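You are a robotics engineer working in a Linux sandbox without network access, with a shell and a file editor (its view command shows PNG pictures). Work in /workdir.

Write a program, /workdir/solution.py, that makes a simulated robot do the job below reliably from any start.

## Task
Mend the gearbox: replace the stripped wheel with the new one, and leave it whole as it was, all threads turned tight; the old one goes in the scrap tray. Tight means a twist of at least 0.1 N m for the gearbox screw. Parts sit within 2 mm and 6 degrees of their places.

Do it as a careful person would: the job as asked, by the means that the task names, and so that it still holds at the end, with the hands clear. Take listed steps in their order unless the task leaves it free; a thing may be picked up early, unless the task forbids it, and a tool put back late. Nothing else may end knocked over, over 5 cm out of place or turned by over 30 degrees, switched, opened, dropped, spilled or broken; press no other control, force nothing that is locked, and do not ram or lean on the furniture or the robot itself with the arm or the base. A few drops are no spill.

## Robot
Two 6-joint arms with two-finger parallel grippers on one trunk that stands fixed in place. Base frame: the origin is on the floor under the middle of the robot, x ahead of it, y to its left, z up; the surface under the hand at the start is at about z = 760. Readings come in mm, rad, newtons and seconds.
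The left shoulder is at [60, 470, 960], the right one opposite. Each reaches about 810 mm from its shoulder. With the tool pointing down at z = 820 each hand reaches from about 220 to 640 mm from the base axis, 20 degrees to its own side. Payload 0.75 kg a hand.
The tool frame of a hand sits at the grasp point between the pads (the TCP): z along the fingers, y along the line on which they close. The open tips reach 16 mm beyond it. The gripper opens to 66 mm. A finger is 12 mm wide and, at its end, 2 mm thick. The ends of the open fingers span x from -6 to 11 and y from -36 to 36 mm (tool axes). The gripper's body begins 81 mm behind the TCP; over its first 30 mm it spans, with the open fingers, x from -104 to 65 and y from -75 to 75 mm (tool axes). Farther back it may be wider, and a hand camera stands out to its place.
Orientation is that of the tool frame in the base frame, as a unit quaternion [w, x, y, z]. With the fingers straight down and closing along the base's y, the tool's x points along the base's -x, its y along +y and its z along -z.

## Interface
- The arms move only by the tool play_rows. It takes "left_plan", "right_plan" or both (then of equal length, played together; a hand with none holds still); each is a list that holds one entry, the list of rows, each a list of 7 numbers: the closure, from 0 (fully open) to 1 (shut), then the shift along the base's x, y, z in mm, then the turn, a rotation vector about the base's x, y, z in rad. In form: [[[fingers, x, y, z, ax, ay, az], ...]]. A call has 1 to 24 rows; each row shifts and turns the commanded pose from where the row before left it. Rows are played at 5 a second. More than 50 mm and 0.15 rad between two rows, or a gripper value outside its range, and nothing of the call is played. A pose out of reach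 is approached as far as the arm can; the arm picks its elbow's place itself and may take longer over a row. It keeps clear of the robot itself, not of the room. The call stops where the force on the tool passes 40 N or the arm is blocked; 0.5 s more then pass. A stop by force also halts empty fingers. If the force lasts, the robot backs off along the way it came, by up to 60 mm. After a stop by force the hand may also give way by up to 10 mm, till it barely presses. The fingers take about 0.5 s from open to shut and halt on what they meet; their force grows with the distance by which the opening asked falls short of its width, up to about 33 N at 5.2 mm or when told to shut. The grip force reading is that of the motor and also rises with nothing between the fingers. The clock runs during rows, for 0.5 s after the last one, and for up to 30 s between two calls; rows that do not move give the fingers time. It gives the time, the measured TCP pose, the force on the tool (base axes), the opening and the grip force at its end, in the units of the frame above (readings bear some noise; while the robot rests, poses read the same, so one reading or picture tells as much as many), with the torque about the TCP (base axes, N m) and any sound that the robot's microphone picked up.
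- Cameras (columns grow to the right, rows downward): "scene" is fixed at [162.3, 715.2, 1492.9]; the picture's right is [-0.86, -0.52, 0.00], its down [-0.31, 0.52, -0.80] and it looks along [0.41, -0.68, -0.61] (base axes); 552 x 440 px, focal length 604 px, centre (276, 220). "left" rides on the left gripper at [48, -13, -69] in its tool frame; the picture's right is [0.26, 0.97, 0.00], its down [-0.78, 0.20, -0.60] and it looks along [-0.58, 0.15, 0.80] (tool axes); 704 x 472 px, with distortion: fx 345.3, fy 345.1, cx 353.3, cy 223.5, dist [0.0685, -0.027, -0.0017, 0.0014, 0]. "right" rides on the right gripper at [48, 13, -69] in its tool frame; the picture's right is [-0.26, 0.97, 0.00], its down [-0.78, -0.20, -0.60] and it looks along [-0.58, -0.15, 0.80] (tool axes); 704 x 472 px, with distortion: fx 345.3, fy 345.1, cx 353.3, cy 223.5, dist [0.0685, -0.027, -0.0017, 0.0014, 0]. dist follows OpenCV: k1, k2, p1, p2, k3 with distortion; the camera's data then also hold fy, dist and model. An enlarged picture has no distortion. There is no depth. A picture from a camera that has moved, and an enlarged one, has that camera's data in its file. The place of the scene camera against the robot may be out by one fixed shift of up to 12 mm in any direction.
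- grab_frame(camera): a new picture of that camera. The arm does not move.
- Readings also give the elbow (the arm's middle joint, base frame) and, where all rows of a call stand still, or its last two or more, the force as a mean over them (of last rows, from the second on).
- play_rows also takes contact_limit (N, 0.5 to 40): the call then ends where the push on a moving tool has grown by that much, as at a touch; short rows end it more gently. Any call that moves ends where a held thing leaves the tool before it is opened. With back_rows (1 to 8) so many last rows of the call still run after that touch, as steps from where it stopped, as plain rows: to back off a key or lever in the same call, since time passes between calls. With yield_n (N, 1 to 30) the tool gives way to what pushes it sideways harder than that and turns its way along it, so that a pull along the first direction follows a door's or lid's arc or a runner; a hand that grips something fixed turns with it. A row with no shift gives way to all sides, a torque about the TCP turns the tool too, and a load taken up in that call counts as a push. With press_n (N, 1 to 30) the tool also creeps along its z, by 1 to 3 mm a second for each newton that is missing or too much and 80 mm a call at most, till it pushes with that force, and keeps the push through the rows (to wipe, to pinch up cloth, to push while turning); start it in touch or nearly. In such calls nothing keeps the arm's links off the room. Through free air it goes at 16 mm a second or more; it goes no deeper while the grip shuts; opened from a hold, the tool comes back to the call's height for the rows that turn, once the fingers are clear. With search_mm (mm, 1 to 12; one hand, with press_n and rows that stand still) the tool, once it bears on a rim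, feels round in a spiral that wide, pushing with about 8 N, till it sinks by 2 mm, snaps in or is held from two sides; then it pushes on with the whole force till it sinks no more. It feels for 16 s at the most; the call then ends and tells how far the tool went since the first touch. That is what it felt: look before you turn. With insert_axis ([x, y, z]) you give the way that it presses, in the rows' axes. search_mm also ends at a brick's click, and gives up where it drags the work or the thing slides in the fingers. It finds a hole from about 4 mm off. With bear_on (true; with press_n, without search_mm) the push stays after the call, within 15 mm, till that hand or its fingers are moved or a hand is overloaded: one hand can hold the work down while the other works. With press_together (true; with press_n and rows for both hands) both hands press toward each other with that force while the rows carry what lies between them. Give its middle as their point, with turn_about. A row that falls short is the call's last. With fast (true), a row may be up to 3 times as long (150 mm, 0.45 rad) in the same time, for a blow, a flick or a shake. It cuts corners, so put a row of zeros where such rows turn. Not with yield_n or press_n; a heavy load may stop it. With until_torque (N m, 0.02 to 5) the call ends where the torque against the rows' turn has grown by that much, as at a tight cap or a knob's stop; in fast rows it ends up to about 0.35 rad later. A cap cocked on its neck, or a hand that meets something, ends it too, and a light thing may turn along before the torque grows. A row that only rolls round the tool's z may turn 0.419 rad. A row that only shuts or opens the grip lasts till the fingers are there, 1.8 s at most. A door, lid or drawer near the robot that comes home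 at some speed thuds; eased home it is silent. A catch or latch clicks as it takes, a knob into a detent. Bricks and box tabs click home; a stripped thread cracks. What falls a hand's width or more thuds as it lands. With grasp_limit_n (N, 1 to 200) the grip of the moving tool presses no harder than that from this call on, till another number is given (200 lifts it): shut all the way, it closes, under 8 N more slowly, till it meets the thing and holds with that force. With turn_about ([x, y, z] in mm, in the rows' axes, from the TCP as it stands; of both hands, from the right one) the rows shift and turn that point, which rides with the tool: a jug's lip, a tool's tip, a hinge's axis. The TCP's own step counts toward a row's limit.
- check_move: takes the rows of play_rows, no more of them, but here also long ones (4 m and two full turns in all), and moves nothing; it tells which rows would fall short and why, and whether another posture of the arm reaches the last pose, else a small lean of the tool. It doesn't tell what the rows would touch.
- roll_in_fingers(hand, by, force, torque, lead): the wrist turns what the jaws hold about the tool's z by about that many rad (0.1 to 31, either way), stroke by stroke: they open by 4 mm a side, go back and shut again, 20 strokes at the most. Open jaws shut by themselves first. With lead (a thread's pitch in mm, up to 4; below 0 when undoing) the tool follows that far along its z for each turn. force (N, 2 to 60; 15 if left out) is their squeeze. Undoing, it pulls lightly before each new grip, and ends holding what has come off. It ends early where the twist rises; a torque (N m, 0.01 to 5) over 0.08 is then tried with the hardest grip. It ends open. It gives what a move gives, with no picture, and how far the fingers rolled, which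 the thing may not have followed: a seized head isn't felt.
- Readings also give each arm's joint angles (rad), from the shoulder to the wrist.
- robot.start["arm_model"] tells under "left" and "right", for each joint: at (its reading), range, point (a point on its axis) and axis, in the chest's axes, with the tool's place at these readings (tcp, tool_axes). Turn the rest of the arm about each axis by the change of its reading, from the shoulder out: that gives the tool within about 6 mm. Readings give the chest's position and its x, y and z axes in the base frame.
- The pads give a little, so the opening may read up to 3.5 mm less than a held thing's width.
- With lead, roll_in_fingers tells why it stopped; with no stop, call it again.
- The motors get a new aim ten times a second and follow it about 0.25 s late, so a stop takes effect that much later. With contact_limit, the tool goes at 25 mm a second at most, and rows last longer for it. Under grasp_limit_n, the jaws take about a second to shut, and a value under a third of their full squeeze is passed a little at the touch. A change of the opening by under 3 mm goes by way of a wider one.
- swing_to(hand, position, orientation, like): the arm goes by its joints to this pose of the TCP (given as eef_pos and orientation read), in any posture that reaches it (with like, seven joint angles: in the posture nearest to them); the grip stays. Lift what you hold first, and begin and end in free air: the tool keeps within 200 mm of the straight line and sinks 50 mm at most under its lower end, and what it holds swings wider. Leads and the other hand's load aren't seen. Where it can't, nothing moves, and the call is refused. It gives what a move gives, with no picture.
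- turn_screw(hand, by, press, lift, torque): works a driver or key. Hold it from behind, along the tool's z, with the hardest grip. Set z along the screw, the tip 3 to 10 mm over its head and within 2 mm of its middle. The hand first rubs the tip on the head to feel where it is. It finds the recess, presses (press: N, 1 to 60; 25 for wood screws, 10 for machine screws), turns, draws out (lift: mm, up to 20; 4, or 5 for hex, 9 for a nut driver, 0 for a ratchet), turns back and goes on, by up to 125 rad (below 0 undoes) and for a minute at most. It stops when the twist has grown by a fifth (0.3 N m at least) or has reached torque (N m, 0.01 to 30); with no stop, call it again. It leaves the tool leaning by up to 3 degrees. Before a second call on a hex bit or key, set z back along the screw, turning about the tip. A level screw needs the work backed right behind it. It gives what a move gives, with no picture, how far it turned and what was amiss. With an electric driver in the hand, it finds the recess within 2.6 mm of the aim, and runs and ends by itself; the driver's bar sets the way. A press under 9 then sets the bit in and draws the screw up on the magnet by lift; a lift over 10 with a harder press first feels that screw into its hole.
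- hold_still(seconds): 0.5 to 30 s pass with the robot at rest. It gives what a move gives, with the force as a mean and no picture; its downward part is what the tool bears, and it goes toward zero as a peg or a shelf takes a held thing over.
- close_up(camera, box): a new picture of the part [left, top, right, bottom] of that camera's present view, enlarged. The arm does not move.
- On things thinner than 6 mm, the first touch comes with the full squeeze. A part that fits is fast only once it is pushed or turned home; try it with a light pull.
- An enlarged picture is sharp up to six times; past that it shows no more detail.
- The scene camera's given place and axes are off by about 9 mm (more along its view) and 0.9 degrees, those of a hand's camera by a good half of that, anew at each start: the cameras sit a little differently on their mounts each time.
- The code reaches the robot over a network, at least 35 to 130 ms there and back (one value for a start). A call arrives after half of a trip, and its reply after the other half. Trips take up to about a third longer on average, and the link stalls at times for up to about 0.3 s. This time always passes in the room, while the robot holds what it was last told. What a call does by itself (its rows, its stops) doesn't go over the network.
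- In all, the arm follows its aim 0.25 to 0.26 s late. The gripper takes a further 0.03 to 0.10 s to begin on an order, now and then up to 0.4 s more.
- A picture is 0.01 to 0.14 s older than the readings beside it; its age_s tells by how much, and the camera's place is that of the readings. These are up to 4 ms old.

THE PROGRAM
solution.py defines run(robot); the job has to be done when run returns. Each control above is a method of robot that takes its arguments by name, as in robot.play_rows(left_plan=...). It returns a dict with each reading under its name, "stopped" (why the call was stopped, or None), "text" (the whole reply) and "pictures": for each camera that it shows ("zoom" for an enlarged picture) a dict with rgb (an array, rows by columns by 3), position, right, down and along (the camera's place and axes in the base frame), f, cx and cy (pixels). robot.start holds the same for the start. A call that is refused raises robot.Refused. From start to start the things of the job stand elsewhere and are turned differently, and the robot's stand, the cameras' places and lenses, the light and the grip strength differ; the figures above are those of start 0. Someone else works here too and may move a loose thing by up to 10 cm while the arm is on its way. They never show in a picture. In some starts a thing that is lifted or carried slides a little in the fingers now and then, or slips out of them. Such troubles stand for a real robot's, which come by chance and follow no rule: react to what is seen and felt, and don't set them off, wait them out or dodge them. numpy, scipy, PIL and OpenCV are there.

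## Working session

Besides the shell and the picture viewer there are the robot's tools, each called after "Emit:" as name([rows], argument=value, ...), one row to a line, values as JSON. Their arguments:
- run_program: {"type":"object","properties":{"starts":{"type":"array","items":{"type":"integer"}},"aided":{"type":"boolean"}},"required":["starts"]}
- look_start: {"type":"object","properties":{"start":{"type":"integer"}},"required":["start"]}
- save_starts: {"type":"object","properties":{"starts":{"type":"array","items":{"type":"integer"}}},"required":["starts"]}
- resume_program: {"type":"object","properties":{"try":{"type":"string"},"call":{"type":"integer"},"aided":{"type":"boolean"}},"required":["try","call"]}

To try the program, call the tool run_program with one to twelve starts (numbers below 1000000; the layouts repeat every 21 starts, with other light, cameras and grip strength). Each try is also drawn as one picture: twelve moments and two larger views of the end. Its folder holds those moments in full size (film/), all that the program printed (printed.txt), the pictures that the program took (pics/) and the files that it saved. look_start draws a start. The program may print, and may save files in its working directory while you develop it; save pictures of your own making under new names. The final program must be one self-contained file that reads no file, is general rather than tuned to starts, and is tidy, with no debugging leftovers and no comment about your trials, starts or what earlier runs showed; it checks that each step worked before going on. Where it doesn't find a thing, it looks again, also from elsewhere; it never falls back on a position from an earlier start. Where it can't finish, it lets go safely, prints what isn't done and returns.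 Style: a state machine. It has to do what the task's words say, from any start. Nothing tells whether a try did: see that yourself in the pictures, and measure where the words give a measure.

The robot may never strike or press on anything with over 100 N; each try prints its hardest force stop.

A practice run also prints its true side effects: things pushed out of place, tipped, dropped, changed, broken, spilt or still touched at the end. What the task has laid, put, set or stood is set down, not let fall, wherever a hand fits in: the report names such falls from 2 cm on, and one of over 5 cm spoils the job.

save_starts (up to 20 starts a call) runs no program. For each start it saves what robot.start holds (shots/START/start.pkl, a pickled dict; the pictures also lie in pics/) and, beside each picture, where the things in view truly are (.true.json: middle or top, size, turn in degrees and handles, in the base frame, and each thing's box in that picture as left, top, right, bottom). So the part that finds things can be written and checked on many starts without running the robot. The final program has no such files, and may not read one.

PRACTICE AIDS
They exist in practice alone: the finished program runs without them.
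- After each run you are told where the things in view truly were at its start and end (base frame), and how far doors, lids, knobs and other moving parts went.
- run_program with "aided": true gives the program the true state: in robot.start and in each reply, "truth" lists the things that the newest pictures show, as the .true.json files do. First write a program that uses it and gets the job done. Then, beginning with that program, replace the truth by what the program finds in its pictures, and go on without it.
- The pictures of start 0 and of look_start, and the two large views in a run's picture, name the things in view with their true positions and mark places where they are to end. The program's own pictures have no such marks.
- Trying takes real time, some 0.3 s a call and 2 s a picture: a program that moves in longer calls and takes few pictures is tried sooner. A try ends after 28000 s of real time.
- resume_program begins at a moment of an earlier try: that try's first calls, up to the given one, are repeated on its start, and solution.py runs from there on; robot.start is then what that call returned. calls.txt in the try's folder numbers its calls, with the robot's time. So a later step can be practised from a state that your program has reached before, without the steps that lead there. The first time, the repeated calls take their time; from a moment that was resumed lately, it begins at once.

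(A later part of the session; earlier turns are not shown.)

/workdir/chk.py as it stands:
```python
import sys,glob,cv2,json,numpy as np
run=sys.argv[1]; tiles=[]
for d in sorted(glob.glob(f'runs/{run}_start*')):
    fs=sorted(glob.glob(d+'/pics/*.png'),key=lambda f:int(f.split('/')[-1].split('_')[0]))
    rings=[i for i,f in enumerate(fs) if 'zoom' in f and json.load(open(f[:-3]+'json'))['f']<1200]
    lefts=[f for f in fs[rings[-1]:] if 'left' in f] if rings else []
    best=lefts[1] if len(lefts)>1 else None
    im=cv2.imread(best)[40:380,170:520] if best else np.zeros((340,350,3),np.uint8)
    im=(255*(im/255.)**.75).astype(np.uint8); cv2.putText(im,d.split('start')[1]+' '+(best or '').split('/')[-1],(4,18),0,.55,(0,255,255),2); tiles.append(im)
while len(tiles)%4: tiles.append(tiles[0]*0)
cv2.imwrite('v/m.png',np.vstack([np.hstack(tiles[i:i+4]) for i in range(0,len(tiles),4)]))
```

Emit:
run_program(starts=[217,218,219,220,221,222,223,224,225,226,227,228])

```text
start 217: the program ran to its end; ended at 1136 s after 741 calls; force stops 0; side effects: none; picture: runs/059_start217/film.png
truly, at the start (base frame, mm): wheel middle [456.0, 226.0, 786.0], turned -26.0 degrees; gearbox cover middle [405.0, 40.0, 824.0], turned -125.0 degrees; gearbox screw middle [437.0, 85.0, 812.0], turned -90.0 degrees; gearbox screw middle [374.0, -5.0, 812.0], turned -90.0 degrees; scrap top [500.0, -230.0, 776.0], turned -90.0 degrees; yellow stubby screwdriver middle [375.0, -211.0, 820.0], turned 96.0 degrees; spare wiper motor middle [423.0, -19.0, 802.0], turned -90.0 degrees; gearbox kit board middle [445.0, 20.0, 784.0], turned -90.0 degrees; scrap tray middle [500.0, -230.0, 785.0], turned -90.0 degrees; red motor switch middle [638.0, -211.0, 878.0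], turned to 12.0 degrees (shut -12.0, open 12.0); black switch box middle [638.0, -210.0, 865.0], turned -90.0 degrees; red battery lead middle [693.0, -50.0, 880.0]; red supply lead middle [650.0, -350.0, 861.0]; red crocodile clip middle [759.0, -78.0, 963.0], turned -85.0 degrees
truly, at the end (base frame, mm): gearbox cover middle [405.0, 42.0, 824.0], turned -126.0 degrees; gearbox screw middle [437.0, 88.0, 812.0], turned -132.0 degrees; gearbox screw middle [374.0, -2.0, 811.0], turned 120.0 degrees; stripped wheel middle [499.0, -231.0, 790.0], turned -57.0 degrees; scrap top [500.0, -230.0, 776.0], turned -90.0 degrees; yellow stubby screwdriver middle [375.0, -211.0, 820.0], turned 96.0 degrees; scrap tray middle [500.0, -230.0, 785.0], turned -90.0 degrees; red supply lead middle [650.0, -350.0, 861.0]; red motor switch middle [638.0, -211.0, 878.0], turned to 12.0 degrees (shut -12.0, open 12.0); black switch box middle [638.0, -210.0, 865.0], turned -90.0 degrees; black test lead middle [669.0, -444.0, 871.0]; spare wiper motor middle [423.0, -17.0, 802.0], turned -90.0 degrees; gearbox kit board middle [446.0, 20.0, 784.0], turned -90.0 degrees
truly, parts that move: red motor switch turns from -12 (shut) to 12 (open) degrees: 12 at the start, 12 to 12 on the way, 12 at the end; yellow pointer turns from 0 (shut) to 140 (open) degrees: 97 at the start, 97 to 97 on the way, 97 at the end
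The gearbox is mended.

start 218: the program ran to its end; ended at 3536 s after 2065 calls; force stops 0; side effects: none; picture: runs/059_start218/film.png
truly, at the start (base frame, mm): wheel middle [503.0, 286.0, 786.0], turned -73.0 degrees; gearbox cover middle [405.0, 90.0, 824.0], turned -125.0 degrees; gearbox screw middle [437.0, 135.0, 812.0], turned -90.0 degrees; gearbox screw middle [374.0, 45.0, 812.0], turned -90.0 degrees; scrap top [500.0, -180.0, 776.0], turned -90.0 degrees; yellow stubby screwdriver middle [374.0, -161.0, 820.0], turned 95.0 degrees; spare wiper motor middle [423.0, 31.0, 802.0], turned -90.0 degrees; scrap tray middle [500.0, -180.0, 785.0], turned -90.0 degrees; gearbox kit board middle [445.0, 70.0, 784.0], turned -90.0 degrees; red motor switch middle [638.0, -160.0, 878.0], turned to 12.0 degrees (shut -12.0, open 12.0); black switch box middle [638.0, -160.0, 865.0], turned -90.0 degrees; red battery lead middle [693.0, 0.0, 880.0]; red supply lead middle [650.0, -300.0, 861.0]; red crocodile clip middle [759.0, -28.0, 963.0], turned -85.0 degrees; black battery lead middle [751.0, -177.0, 895.0]
truly, at the end (base frame, mm): gearbox cover middle [405.0, 91.0, 824.0], turned -126.0 degrees; gearbox screw middle [275.0, 120.0, 764.0], turned 159.0 degrees; stripped wheel middle [498.0, -182.0, 790.0], turned -61.0 degrees; scrap top [500.0, -180.0, 776.0], turned -90.0 degrees; yellow stubby screwdriver middle [375.0, -162.0, 820.0], turned 96.0 degrees; scrap tray middle [500.0, -180.0, 785.0], turned -90.0 degrees; red supply lead middle [650.0, -300.0, 861.0]; black test lead middle [669.0, -393.0, 871.0]; gearbox kit board middle [445.0, 70.0, 784.0], turned -90.0 degrees; red motor switch middle [638.0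, -160.0, 878.0], turned to 12.0 degrees (shut -12.0, open 12.0); spare wiper motor middle [423.0, 32.0, 802.0], turned -90.0 degrees; black switch box middle [638.0, -160.0, 865.0], turned -90.0 degrees; black crocodile clip middle [717.0, -345.0, 886.0], turned -90.0 degrees; white sensor cable middle [711.0, -447.0, 872.0]; yellow pointer middle [737.0, -290.0, 901.0], turned to 97.0 degrees (shut 0.0, open 140.0)
truly, parts that move: red motor switch turns from -12 (shut) to 12 (open) degrees: 12 at the start, 12 to 12 on the way, 12 at the end; yellow pointer turns from 0 (shut) to 140 (open) degrees: 97 at the start, 97 to 97 on the way, 97 at the end
fit the cover: the cover has left the fingers
turn the screws tight: a screw is nowhere to be seen
turn the screws tight: a screw is nowhere to be seen
turn the screws tight: a screw is nowhere to be seen
turn the screws tight: a screw is nowhere to be seen
turn the screws tight: a screw is nowhere to be seen
turn the screws tight: a screw is nowhere to be seen
turn the screws tight: a screw is nowhere to be seen
Not done: turn the screws tight; take the hands away

start 219: the program ran to its end; ended at 1079 s after 722 calls; force stops 0; side effects: none; picture: runs/059_start219/film.png
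truly, at the start (base frame, mm): wheel middle [492.0, 333.0, 786.0], turned 55.0 degrees; gearbox cover middle [405.0, 40.0, 824.0], turned -125.0 degrees; gearbox screw middle [437.0, 85.0, 812.0], turned -90.0 degrees; gearbox screw middle [374.0, -5.0, 812.0], turned -90.0 degrees; scrap top [500.0, -230.0, 776.0], turned -90.0 degrees; yellow stubby screwdriver middle [375.0, -211.0, 820.0], turned 96.0 degrees; spare wiper motor middle [423.0, -19.0, 802.0], turned -90.0 degrees; gearbox kit board middle [445.0, 20.0, 784.0], turned -90.0 degrees; scrap tray middle [500.0, -230.0, 785.0], turned -90.0 degrees; red motor switch middle [638.0, -210.0, 878.0], turned to 12.0 degrees (shut -12.0, open 12.0); black switch box middle [638.0, -210.0, 865.0], turned -90.0 degrees; red battery lead middle [693.0, -50.0, 880.0]; red crocodile clip middle [759.0, -78.0, 963.0], turned -85.0 degrees; red supply lead middle [650.0, -350.0, 861.0]; black battery lead middle [751.0, -227.0, 895.0]
truly, at the end (base frame, mm): gearbox cover middle [404.0, 42.0, 824.0], turned -126.0 degrees; gearbox screw middle [436.0, 87.0, 812.0], turned -166.0 degrees; gearbox screw middle [373.0, -3.0, 812.0], turned 163.0 degrees; stripped wheel middle [497.0, -232.0, 790.0], turned -57.0 degrees; scrap top [500.0, -230.0, 776.0], turned -90.0 degrees; yellow stubby screwdriver middle [375.0, -211.0, 820.0], turned 96.0 degrees; scrap tray middle [500.0, -230.0, 785.0], turned -90.0 degrees; red supply lead middle [650.0, -350.0, 861.0]; red motor switch middle [638.0, -210.0, 878.0], turned to 12.0 degrees (shut -12.0, open 12.0); black switch box middle [638.0, -210.0, 865.0], turned -90.0 degrees; black test lead middle [669.0, -443.0, 871.0]; spare wiper motor middle [423.0, -17.0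, 802.0], turned -90.0 degrees; gearbox leaflet middle [702.0, 321.0, 893.0], turned -91.0 degrees; black crocodile clip middle [717.0, -395.0, 886.0], turned -90.0 degrees; gearbox kit board middle [445.0, 20.0, 784.0], turned -90.0 degrees
truly, parts that move: red motor switch turns from -12 (shut) to 12 (open) degrees: 12 at the start, 12 to 12 on the way, 12 at the end; yellow pointer turns from 0 (shut) to 140 (open) degrees: 97 at the start, 97 to 97 on the way, 97 at the end
take off the thrust ring: the thrust ring has left the fingers
The gearbox is mended.

start 220: the program ran to its end; ended at 1334 s after 839 calls; force stops 0; side effects: none; picture: runs/059_start220/film.png
truly, at the start (base frame, mm): wheel middle [580.0, 304.0, 786.0], turned 177.0 degrees; gearbox cover middle [455.0, 90.0, 824.0], turned -125.0 degrees; gearbox screw middle [424.0, 45.0, 812.0], turned -90.0 degrees; scrap top [550.0, -180.0, 776.0], turned -90.0 degrees; yellow stubby screwdriver middle [425.0, -161.0, 820.0], turned 96.0 degrees; spare wiper motor middle [473.0, 31.0, 802.0], turned -90.0 degrees; scrap tray middle [550.0, -180.0, 785.0], turned -90.0 degrees; gearbox kit board middle [495.0, 70.0, 784.0], turned -90.0 degrees; red motor switch middle [688.0, -161.0, 878.0], turned to 12.0 degrees (shut -12.0, open 12.0); black switch box middle [688.0, -160.0, 865.0], turned -90.0 degrees; red supply lead middle [700.0, -300.0, 861.0]
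truly, at the end (base frame, mm): gearbox cover middle [457.0, 88.0, 824.0], turned -125.0 degrees; gearbox screw middle [488.0, 133.0, 812.0], turned -81.0 degrees; gearbox screw middle [425.0, 43.0, 812.0], turned 76.0 degrees; stripped wheel middle [544.0, -183.0, 790.0], turned 56.0 degrees; scrap top [551.0, -181.0, 776.0], turned -90.0 degrees; yellow stubby screwdriver middle [425.0, -162.0, 820.0], turned 96.0 degrees; scrap tray middle [551.0, -181.0, 785.0], turned -90.0 degrees; red supply lead middle [700.0, -300.0, 861.0]; gearbox kit board middle [496.0, 69.0, 784.0], turned -90.0 degrees; spare wiper motor middle [474.0, 29.0, 802.0], turned -90.0 degrees; black test lead middle [719.0, -394.0, 871.0]; red motor switch middle [688.0, -161.0, 878.0], turned to 12.0 degrees (shut -12.0, open 12.0)
truly, parts that move: red motor switch turns from -12 (shut) to 12 (open) degrees: 12 at the start, 12 to 12 on the way, 12 at the end
put the stripped wheel in the scrap tray: the stripped wheel has left the fingers
put the stripped wheel in the scrap tray: the stripped wheel does not lie in the tray
put the stripped wheel in the scrap tray: the stripped wheel does not lie in the tray
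The gearbox is mended.

start 221: the program ran to its end; ended at 1204 s after 813 calls; force stops 0; side effects: none; picture: runs/059_start221/film.png
truly, at the start (base frame, mm): wheel middle [397.0, 334.0, 786.0], turned 136.0 degrees; gearbox cover middle [405.0, 90.0, 824.0], turned -125.0 degrees; gearbox screw middle [437.0, 135.0, 812.0], turned -90.0 degrees; gearbox screw middle [374.0, 45.0, 812.0], turned -90.0 degrees; scrap top [500.0, -180.0, 776.0], turned -90.0 degrees; yellow stubby screwdriver middle [375.0, -161.0, 820.0], turned 96.0 degrees; spare wiper motor middle [423.0, 31.0, 802.0], turned -90.0 degrees; scrap tray middle [500.0, -180.0, 785.0], turned -90.0 degrees; gearbox kit board middle [445.0, 70.0, 784.0], turned -90.0 degrees; red motor switch middle [638.0, -160.0, 878.0], turned to 12.0 degrees (shut -12.0, open 12.0); black switch box middle [638.0, -160.0, 865.0], turned -90.0 degrees; red supply lead middle [650.0, -300.0, 861.0]; red battery lead middle [693.0, 0.0, 880.0]; black battery lead middle [751.0, -177.0, 895.0]; red crocodile clip middle [759.0, -28.0, 963.0], turned -85.0 degrees
truly, at the end (base frame, mm): gearbox cover middle [405.0, 87.0, 824.0], turned -125.0 degrees; gearbox screw middle [436.0, 133.0, 812.0], turned 112.0 degrees; gearbox screw middle [374.0, 42.0, 812.0], turned 100.0 degrees; stripped wheel middle [498.0, -183.0, 790.0], turned -62.0 degrees; scrap top [501.0, -181.0, 776.0], turned -90.0 degrees; yellow stubby screwdriver middle [375.0, -162.0, 820.0], turned 96.0 degrees; scrap tray middle [501.0, -181.0, 785.0], turned -90.0 degrees; red supply lead middle [650.0, -300.0, 861.0]; black test lead middle [669.0, -393.0, 871.0]; red motor switch middle [638.0, -160.0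, 878.0], turned to 12.0 degrees (shut -12.0, open 12.0); black switch box middle [638.0, -160.0, 865.0], turned -90.0 degrees; gearbox kit board middle [445.0, 69.0, 784.0], turned -90.0 degrees; black crocodile clip middle [717.0, -345.0, 886.0], turned -90.0 degrees; spare wiper motor middle [424.0, 29.0, 802.0], turned -89.0 degrees; white sensor cable middle [711.0, -447.0, 872.0]; yellow pointer middle [737.0, -290.0, 901.0], turned to 97.0 degrees (shut 0.0, open 140.0)
truly, parts that move: red motor switch turns from -12 (shut) to 12 (open) degrees: 12 at the start, 12 to 12 on the way, 12 at the end; yellow pointer turns from 0 (shut) to 140 (open) degrees: 97 at the start, 97 to 97 on the way, 97 at the end
The gearbox is mended.

start 222: the program ran to its end; ended at 1141 s after 730 calls; force stops 0; side effects: none; picture: runs/059_start222/film.png
truly, at the start (base frame, mm): wheel middle [322.0, 283.0, 786.0], turned 146.0 degrees; gearbox cover middle [355.0, 90.0, 824.0], turned -125.0 degrees; gearbox screw middle [387.0, 135.0, 812.0], turned -90.0 degrees; gearbox screw middle [324.0, 45.0, 812.0], turned -90.0 degrees; scrap top [450.0, -180.0, 776.0], turned -90.0 degrees; yellow stubby screwdriver middle [325.0, -161.0, 820.0], turned 96.0 degrees; spare wiper motor middle [373.0, 31.0, 802.0], turned -90.0 degrees; gearbox kit board middle [395.0, 70.0, 784.0], turned -90.0 degrees; scrap tray middle [450.0, -180.0, 785.0], turned -90.0 degrees; red motor switch middle [588.0, -161.0, 878.0], turned to 12.0 degrees (shut -12.0, open 12.0); black switch box middle [588.0, -160.0, 865.0], turned -90.0 degrees; gearbox leaflet middle [677.0, 386.0, 893.0], turned -92.0 degrees; red battery lead middle [643.0, 0.0, 880.0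]; red supply lead middle [600.0, -300.0, 861.0]
truly, at the end (base frame, mm): gearbox cover middle [355.0, 88.0, 824.0], turned -125.0 degrees; gearbox screw middle [387.0, 133.0, 812.0], turned 54.0 degrees; gearbox screw middle [324.0, 43.0, 812.0], turned -55.0 degrees; stripped wheel middle [450.0, -182.0, 790.0], turned -60.0 degrees; scrap top [451.0, -181.0, 776.0], turned -90.0 degrees; yellow stubby screwdriver middle [325.0, -162.0, 820.0], turned 96.0 degrees; scrap tray middle [451.0, -181.0, 785.0], turned -90.0 degrees; red supply lead middle [600.0, -300.0, 861.0]; black test lead middle [619.0, -394.0, 871.0]; red motor switch middle [588.0, -161.0, 878.0], turned to 12.0 degrees (shut -12.0, open 12.0); black switch box middle [588.0, -160.0, 865.0], turned -90.0 degrees; black crocodile clip middle [667.0, -345.0, 886.0], turned -90.0 degrees; gearbox kit board middle [396.0, 69.0, 784.0], turned -90.0 degrees; white sensor cable middle [661.0, -447.0, 872.0]; yellow pointer middle [687.0, -290.0, 901.0], turned to 97.0 degrees (shut 0.0, open 140.0); spare wiper motor middle [374.0, 29.0, 802.0], turned -90.0 degrees
truly, parts that move: red motor switch turns from -12 (shut) to 12 (open) degrees: 12 at the start, 12 to 12 on the way, 12 at the end; yellow pointer turns from 0 (shut) to 140 (open) degrees: 97 at the start, 97 to 97 on the way, 97 at the end
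The gearbox is mended.

start 223: the program ran to its end; ended at 1796 s after 1173 calls; force stops 0; side effects: none; picture: runs/059_start223/film.png
truly, at the start (base frame, mm): wheel middle [365.0, 226.0, 786.0], turned 18.0 degrees; gearbox cover middle [405.0, 40.0, 824.0], turned -125.0 degrees; gearbox screw middle [437.0, 85.0, 812.0], turned -90.0 degrees; gearbox screw middle [374.0, -5.0, 812.0], turned -90.0 degrees; scrap top [500.0, -230.0, 776.0], turned -90.0 degrees; yellow stubby screwdriver middle [375.0, -211.0, 820.0], turned 96.0 degrees; spare wiper motor middle [423.0, -19.0, 802.0], turned -90.0 degrees; gearbox kit board middle [445.0, 20.0, 784.0], turned -90.0 degrees; scrap tray middle [500.0, -230.0, 785.0], turned -90.0 degrees; red motor switch middle [638.0, -211.0, 878.0], turned to 12.0 degrees (shut -12.0, open 12.0); black switch box middle [638.0, -210.0, 865.0], turned -90.0 degrees; red battery lead middle [693.0, -50.0, 880.0]; red crocodile clip middle [759.0, -78.0, 963.0], turned -85.0 degrees; red supply lead middle [650.0, -350.0, 861.0]; gearbox leaflet middle [690.0, 334.0, 893.0], turned -90.0 degrees
truly, at the end (base frame, mm): gearbox cover middle [405.0, 40.0, 824.0], turned -126.0 degrees; gearbox screw middle [437.0, 85.0, 812.0], turned -119.0 degrees; gearbox screw middle [428.0, 146.0, 779.0], turned 136.0 degrees; stripped wheel middle [497.0, -232.0, 790.0], turned -57.0 degrees; scrap top [500.0, -230.0, 776.0], turned -90.0 degrees; yellow stubby screwdriver middle [375.0, -212.0, 820.0], turned 96.0 degrees; scrap tray middle [500.0, -230.0, 785.0], turned -90.0 degrees; red supply lead middle [650.0, -350.0, 861.0]; red motor switch middle [638.0, -211.0, 878.0], turned to 12.0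 degrees (shut -12.0, open 12.0); black switch box middle [638.0, -210.0, 865.0], turned -90.0 degrees; black test lead middle [669.0, -444.0, 871.0]; spare wiper motor middle [423.0, -19.0, 802.0], turned -90.0 degrees; gearbox leaflet middle [690.0, 334.0, 893.0], turned -90.0 degrees; black crocodile clip middle [717.0, -395.0, 886.0], turned -90.0 degrees; gearbox kit board middle [445.0, 20.0, 784.0], turned -90.0 degrees
truly, parts that move: red motor switch turns from -12 (shut) to 12 (open) degrees: 12 at the start, 12 to 12 on the way, 12 at the end; yellow pointer turns from 0 (shut) to 140 (open) degrees: 97 at the start, 97 to 97 on the way, 97 at the end
fit the thrust ring: the left arm was stopped: stopped in row 7 (left hand): the held thing left the tool; the commanded pose is now the measured one
turn the screws tight: a screw's head is not to be seen
turn the screws tight: the screw does not go down to its place
setting down: the right hand does not get down to its place
turn the screws tight: the screw does not go down to its place
turn the screws tight: the screw does not go down to its place
turn the screws tight: the screw does not go down to its place
turn the screws tight: the screw does not go down to its place
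turn the screws tight: the screw does not go down to its place
Not done: turn the screws tight; take the hands away

start 224: the program ran to its end; ended at 1119 s after 755 calls; force stops 0; side effects: none; picture: runs/059_start224/film.png
truly, at the start (base frame, mm): wheel middle [599.0, 168.0, 786.0], turned 65.0 degrees; gearbox cover middle [455.0, 90.0, 824.0], turned -125.0 degrees; gearbox screw middle [487.0, 135.0, 812.0], turned -90.0 degrees; gearbox screw middle [424.0, 45.0, 812.0], turned -90.0 degrees; scrap top [550.0, -180.0, 776.0], turned -90.0 degrees; yellow stubby screwdriver middle [425.0, -161.0, 820.0], turned 96.0 degrees; spare wiper motor middle [473.0, 31.0, 802.0], turned -90.0 degrees; gearbox kit board middle [495.0, 70.0, 784.0], turned -90.0 degrees; scrap tray middle [550.0, -180.0, 785.0], turned -90.0 degrees; red motor switch middle [688.0, -160.0, 878.0], turned to 12.0 degrees (shut -12.0, open 12.0); black switch box middle [688.0, -160.0, 865.0], turned -90.0 degrees; red battery lead middle [743.0, 0.0, 880.0]; red supply lead middle [700.0, -300.0, 861.0]
truly, at the end (base frame, mm): gearbox cover middle [457.0, 89.0, 824.0], turned -124.0 degrees; gearbox screw middle [488.0, 134.0, 812.0], turned 16.0 degrees; gearbox screw middle [425.0, 43.0, 812.0], turned 108.0 degrees; stripped wheel middle [548.0, -183.0, 790.0], turned -60.0 degrees; scrap top [551.0, -181.0, 776.0], turned -90.0 degrees; yellow stubby screwdriver middle [425.0, -162.0, 820.0], turned 96.0 degrees; scrap tray middle [551.0, -181.0, 785.0], turned -90.0 degrees; gearbox kit board middle [496.0, 69.0, 784.0], turned -90.0 degrees; red supply lead middle [700.0, -300.0, 861.0]; spare wiper motor middle [475.0, 29.0, 802.0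], turned -90.0 degrees; black test lead middle [719.0, -393.0, 871.0]
truly, parts that move: red motor switch turns from -12 (shut) to 12 (open) degrees: 12 at the start, 12 to 12 on the way, 12 at the end; yellow pointer turns from 0 (shut) to 140 (open) degrees: 97 at the start, 97 to 97 on the way, 97 at the end
The gearbox is mended.

start 225: the program ran to its end; ended at 1116 s after 731 calls; force stops 0; side effects: none; picture: runs/059_start225/film.png
truly, at the start (base frame, mm): wheel middle [496.0, 402.0, 783.0], turned 144.0 degrees; gearbox cover middle [405.0, 90.0, 824.0], turned -125.0 degrees; gearbox screw middle [437.0, 135.0, 812.0], turned -90.0 degrees; gearbox screw middle [374.0, 45.0, 812.0], turned -90.0 degrees; scrap top [500.0, -180.0, 776.0], turned -90.0 degrees; yellow stubby screwdriver middle [375.0, -161.0, 820.0], turned 96.0 degrees; spare wiper motor middle [423.0, 31.0, 802.0], turned -90.0 degrees; scrap tray middle [500.0, -180.0, 785.0], turned -90.0 degrees; gearbox kit board middle [445.0, 70.0, 784.0], turned -90.0 degrees; red motor switch middle [638.0, -161.0, 878.0], turned to 12.0 degrees (shut -12.0, open 12.0); black switch box middle [638.0, -160.0, 865.0], turned -90.0 degrees; red battery lead middle [693.0, 0.0, 880.0]; red supply lead middle [650.0, -300.0, 861.0]; red crocodile clip middle [759.0, -28.0, 963.0], turned -85.0 degrees; gearbox leaflet middle [708.0, 358.0, 893.0], turned -88.0 degrees; black battery lead middle [751.0, -177.0, 895.0]
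truly, at the end (base frame, mm): gearbox cover middle [404.0, 87.0, 824.0], turned -124.0 degrees; gearbox screw middle [434.0, 133.0, 812.0], turned 97.0 degrees; gearbox screw middle [373.0, 42.0, 812.0], turned -87.0 degrees; stripped wheel middle [497.0, -182.0, 790.0], turned -60.0 degrees; scrap top [500.0, -181.0, 776.0], turned -90.0 degrees; yellow stubby screwdriver middle [375.0, -162.0, 820.0], turned 96.0 degrees; scrap tray middle [500.0, -181.0, 785.0], turned -90.0 degrees; red supply lead middle [650.0, -300.0, 861.0]; black test lead middle [669.0, -394.0, 871.0]; red motor switch middle [638.0, -161.0, 878.0], turned to 12.0 degrees (shut -12.0, open 12.0); black switch box middle [638.0, -160.0, 865.0], turned -90.0 degrees; gearbox kit board middle [445.0, 69.0, 784.0], turned -90.0 degrees; spare wiper motor middle [423.0, 29.0, 802.0], turned -89.0 degrees; gearbox leaflet middle [708.0, 358.0, 893.0], turned -88.0 degrees; black crocodile clip middle [717.0, -345.0, 886.0], turned -90.0 degrees
truly, parts that move: red motor switch turns from -12 (shut) to 12 (open) degrees: 12 at the start, 12 to 12 on the way, 12 at the end; yellow pointer turns from 0 (shut) to 140 (open) degrees: 97 at the start, 97 to 97 on the way, 97 at the end
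The gearbox is mended.

start 226: the program ran to its end; ended at 1208 s after 777 calls; force stops 0; side effects: none; picture: runs/059_start226/film.png
truly, at the start (base frame, mm): wheel middle [451.0, 425.0, 786.0], turned -140.0 degrees; gearbox cover middle [405.0, 140.0, 824.0], turned -125.0 degrees; gearbox screw middle [437.0, 185.0, 812.0], turned -90.0 degrees; gearbox screw middle [374.0, 95.0, 812.0], turned -90.0 degrees; scrap top [500.0, -130.0, 776.0], turned -90.0 degrees; yellow stubby screwdriver middle [375.0, -111.0, 820.0], turned 96.0 degrees; spare wiper motor middle [423.0, 81.0, 802.0], turned -90.0 degrees; gearbox kit board middle [445.0, 120.0, 784.0], turned -90.0 degrees; scrap tray middle [500.0, -130.0, 785.0], turned -90.0 degrees; red motor switch middle [638.0, -111.0, 878.0], turned to 12.0 degrees (shut -12.0, open 12.0); black switch box middle [638.0, -110.0, 865.0], turned -90.0 degrees; gearbox leaflet middle [715.0, 413.0, 893.0], turned -97.0 degrees; red battery lead middle [693.0, 50.0, 880.0]
truly, at the end (base frame, mm): gearbox cover middle [406.0, 139.0, 824.0], turned -126.0 degrees; gearbox screw middle [438.0, 185.0, 812.0], turned -144.0 degrees; gearbox screw middle [374.0, 95.0, 812.0], turned 51.0 degrees; stripped wheel middle [499.0, -134.0, 790.0], turned -62.0 degrees; scrap top [501.0, -131.0, 776.0], turned -90.0 degrees; gearbox kit board middle [446.0, 119.0, 784.0], turned -90.0 degrees; spare wiper motor middle [424.0, 80.0, 802.0], turned -90.0 degrees; scrap tray middle [501.0, -131.0, 785.0], turned -90.0 degrees; red supply lead middle [650.0, -250.0, 861.0]; black test lead middle [669.0, -344.0, 871.0]; red motor switch middle [638.0, -111.0, 878.0], turned to 12.0 degrees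 (shut -12.0, open 12.0); black switch box middle [638.0, -110.0, 865.0], turned -90.0 degrees; white sensor cable middle [711.0, -397.0, 872.0]; black crocodile clip middle [717.0, -295.0, 886.0], turned -90.0 degrees; gearbox leaflet middle [715.0, 413.0, 893.0], turned -97.0 degrees
truly, parts that move: red motor switch turns from -12 (shut) to 12 (open) degrees: 12 at the start, 12 to 12 on the way, 12 at the end; yellow pointer turns from 0 (shut) to 140 (open) degrees: 97 at the start, 97 to 97 on the way, 97 at the end
turn the screws tight: a screw is not where it was
The gearbox is mended.

start 227: the program ran to its end; ended at 1065 s after 733 calls; force stops 0; side effects: none; picture: runs/059_start227/film.png
truly, at the start (base frame, mm): wheel middle [371.0, 264.0, 786.0], turned 135.0 degrees; gearbox cover middle [355.0, 90.0, 824.0], turned -125.0 degrees; gearbox screw middle [387.0, 135.0, 812.0], turned -90.0 degrees; scrap top [450.0, -180.0, 776.0], turned -90.0 degrees; yellow stubby screwdriver middle [325.0, -161.0, 820.0], turned 96.0 degrees; spare wiper motor middle [373.0, 31.0, 802.0], turned -90.0 degrees; scrap tray middle [450.0, -180.0, 785.0], turned -90.0 degrees; gearbox kit board middle [395.0, 70.0, 784.0], turned -90.0 degrees; red motor switch middle [588.0, -160.0, 878.0], turned to 12.0 degrees (shut -12.0, open 12.0); black switch box middle [588.0, -160.0, 865.0], turned -90.0 degrees; red battery lead middle [643.0, 0.0, 880.0]; red crocodile clip middle [709.0, -28.0, 963.0], turned -85.0 degrees; red supply lead middle [600.0, -300.0, 861.0]; black battery lead middle [701.0, -177.0, 895.0]; gearbox leaflet middle [676.0, 376.0, 893.0], turned -86.0 degrees; lead battery middle [743.0, -31.0, 908.0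], turned -85.0 degrees
truly, at the end (base frame, mm): gearbox cover middle [354.0, 87.0, 824.0], turned -125.0 degrees; gearbox screw middle [385.0, 133.0, 812.0], turned 172.0 degrees; gearbox screw middle [323.0, 42.0, 812.0], turned -44.0 degrees; stripped wheel middle [452.0, -182.0, 790.0], turned -64.0 degrees; scrap top [451.0, -181.0, 776.0], turned -90.0 degrees; yellow stubby screwdriver middle [325.0, -162.0, 820.0], turned 96.0 degrees; scrap tray middle [451.0, -181.0, 785.0], turned -90.0 degrees; red supply lead middle [600.0, -300.0, 861.0]; black test lead middle [619.0, -393.0, 871.0]; red motor switch middle [588.0, -160.0, 878.0], turned to 12.0 degrees (shut -12.0, open 12.0); black switch box middle [588.0, -160.0, 865.0], turned -90.0 degrees; black crocodile clip middle [667.0, -345.0, 886.0], turned -90.0 degrees; gearbox kit board middle [396.0, 69.0, 784.0], turned -90.0 degrees; white sensor cable middle [661.0, -447.0, 872.0]; yellow pointer middle [687.0, -290.0, 901.0], turned to 97.0 degrees (shut 0.0, open 140.0); spare wiper motor middle [373.0, 29.0, 802.0], turned -89.0 degrees
truly, parts that move: red motor switch turns from -12 (shut) to 12 (open) degrees: 12 at the start, 12 to 12 on the way, 12 at the end; yellow pointer turns from 0 (shut) to 140 (open) degrees: 97 at the start, 97 to 97 on the way, 97 at the end
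The gearbox is mended.

start 228: the program ran to its end; ended at 1210 s after 793 calls; force stops 0; side effects: none; picture: runs/059_start228/film.png
truly, at the start (base frame, mm): wheel middle [340.0, 209.0, 786.0], turned -9.0 degrees; gearbox cover middle [405.0, 90.0, 824.0], turned -125.0 degrees; gearbox screw middle [437.0, 135.0, 812.0], turned -90.0 degrees; gearbox screw middle [374.0, 45.0, 812.0], turned -90.0 degrees; scrap top [500.0, -180.0, 776.0], turned -90.0 degrees; yellow stubby screwdriver middle [375.0, -161.0, 820.0], turned 96.0 degrees; gearbox kit board middle [445.0, 70.0, 784.0], turned -90.0 degrees; spare wiper motor middle [423.0, 31.0, 802.0], turned -90.0 degrees; scrap tray middle [500.0, -180.0, 785.0], turned -90.0 degrees; red battery lead middle [693.0, 0.0, 880.0]; gearbox leaflet middle [713.0, 383.0, 893.0], turned -93.0 degrees; red motor switch middle [638.0, -160.0, 878.0], turned to 12.0 degrees (shut -12.0, open 12.0); black switch box middle [638.0, -160.0, 865.0], turned -90.0 degrees
truly, at the end (base frame, mm): gearbox cover middle [406.0, 88.0, 824.0], turned -125.0 degrees; gearbox screw middle [437.0, 133.0, 812.0], turned 170.0 degrees; gearbox screw middle [374.0, 44.0, 812.0], turned 98.0 degrees; stripped wheel middle [500.0, -182.0, 790.0], turned -58.0 degrees; scrap top [501.0, -181.0, 776.0], turned -90.0 degrees; yellow stubby screwdriver middle [375.0, -162.0, 820.0], turned 96.0 degrees; scrap tray middle [501.0, -181.0, 785.0], turned -90.0 degrees; red supply lead middle [650.0, -300.0, 861.0]; gearbox kit board middle [446.0, 69.0, 784.0], turned -90.0 degrees; black test lead middle [669.0, -393.0, 871.0]; spare wiper motor middle [424.0, 29.0, 802.0], turned -90.0 degrees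; red motor switch middle [638.0, -160.0, 878.0], turned to 12.0 degrees (shut -12.0, open 12.0); black switch box middle [638.0, -160.0, 865.0], turned -90.0 degrees; gearbox leaflet middle [713.0, 383.0, 893.0], turned -93.0 degrees
truly, parts that move: red motor switch turns from -12 (shut) to 12 (open) degrees: 12 at the start, 12 to 12 on the way, 12 at the end; yellow pointer turns from 0 (shut) to 140 (open) degrees: 97 at the start, 97 to 97 on the way, 97 at the end
fit the thrust ring: the thrust ring has left the fingers
fit the thrust ring: something is in the way of the thrust ring
setting down: something is in the way of the thrust ring
The gearbox is mended.
```

```bash
cd /workdir && cmp solution.py solution_059.py && echo "solution.py is the tested file" && timeout 40 python3 chk.py 059
```

```text
solution.py is the tested file
```

View /workdir/v/m.png

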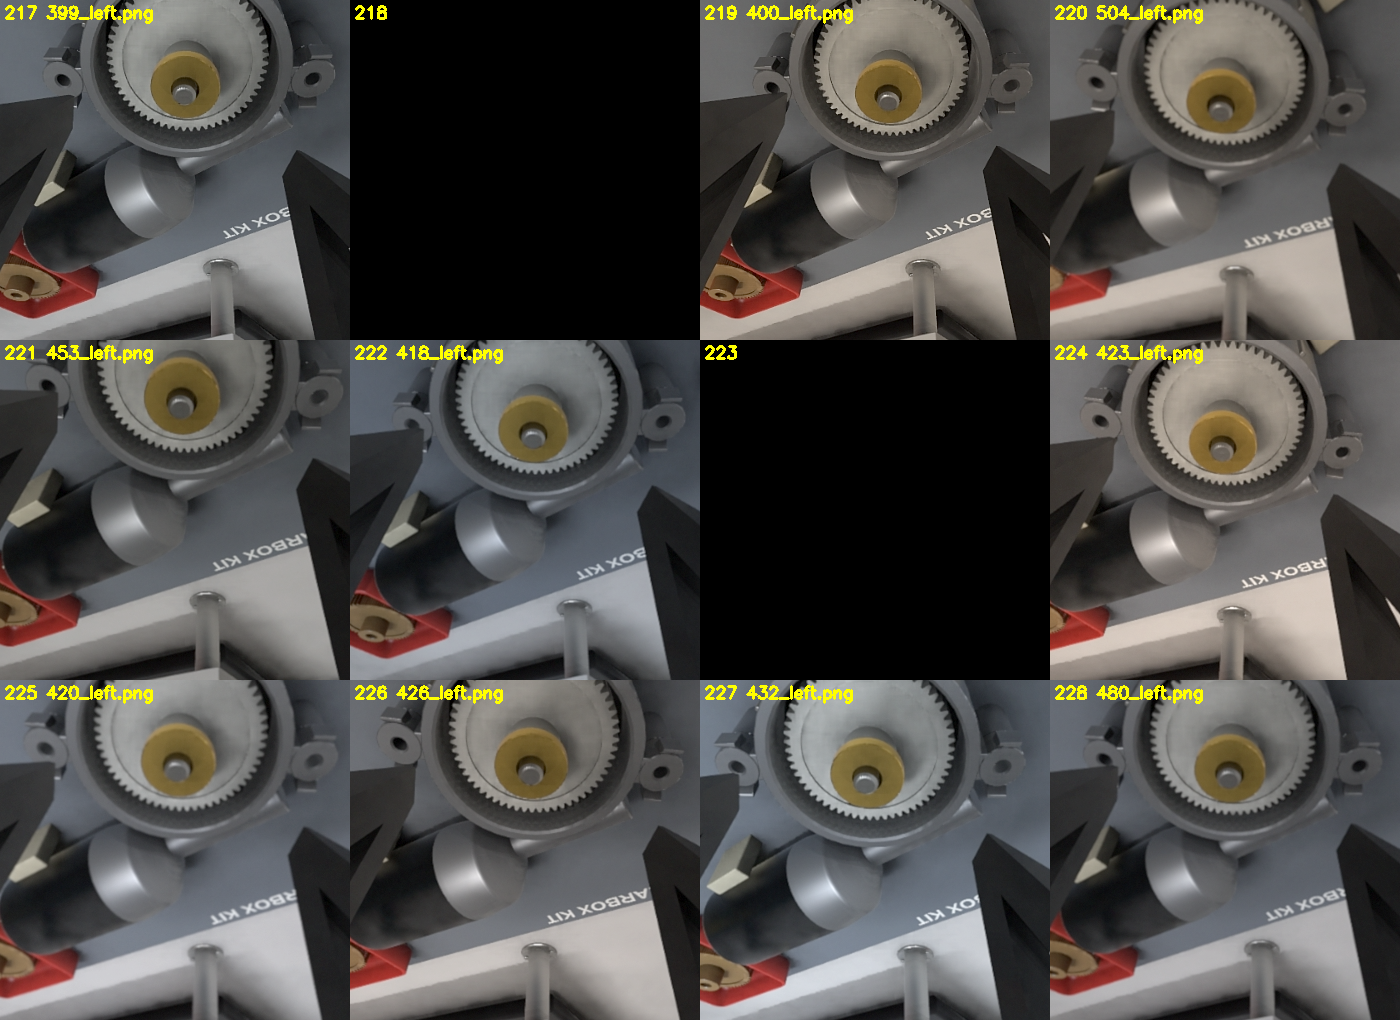

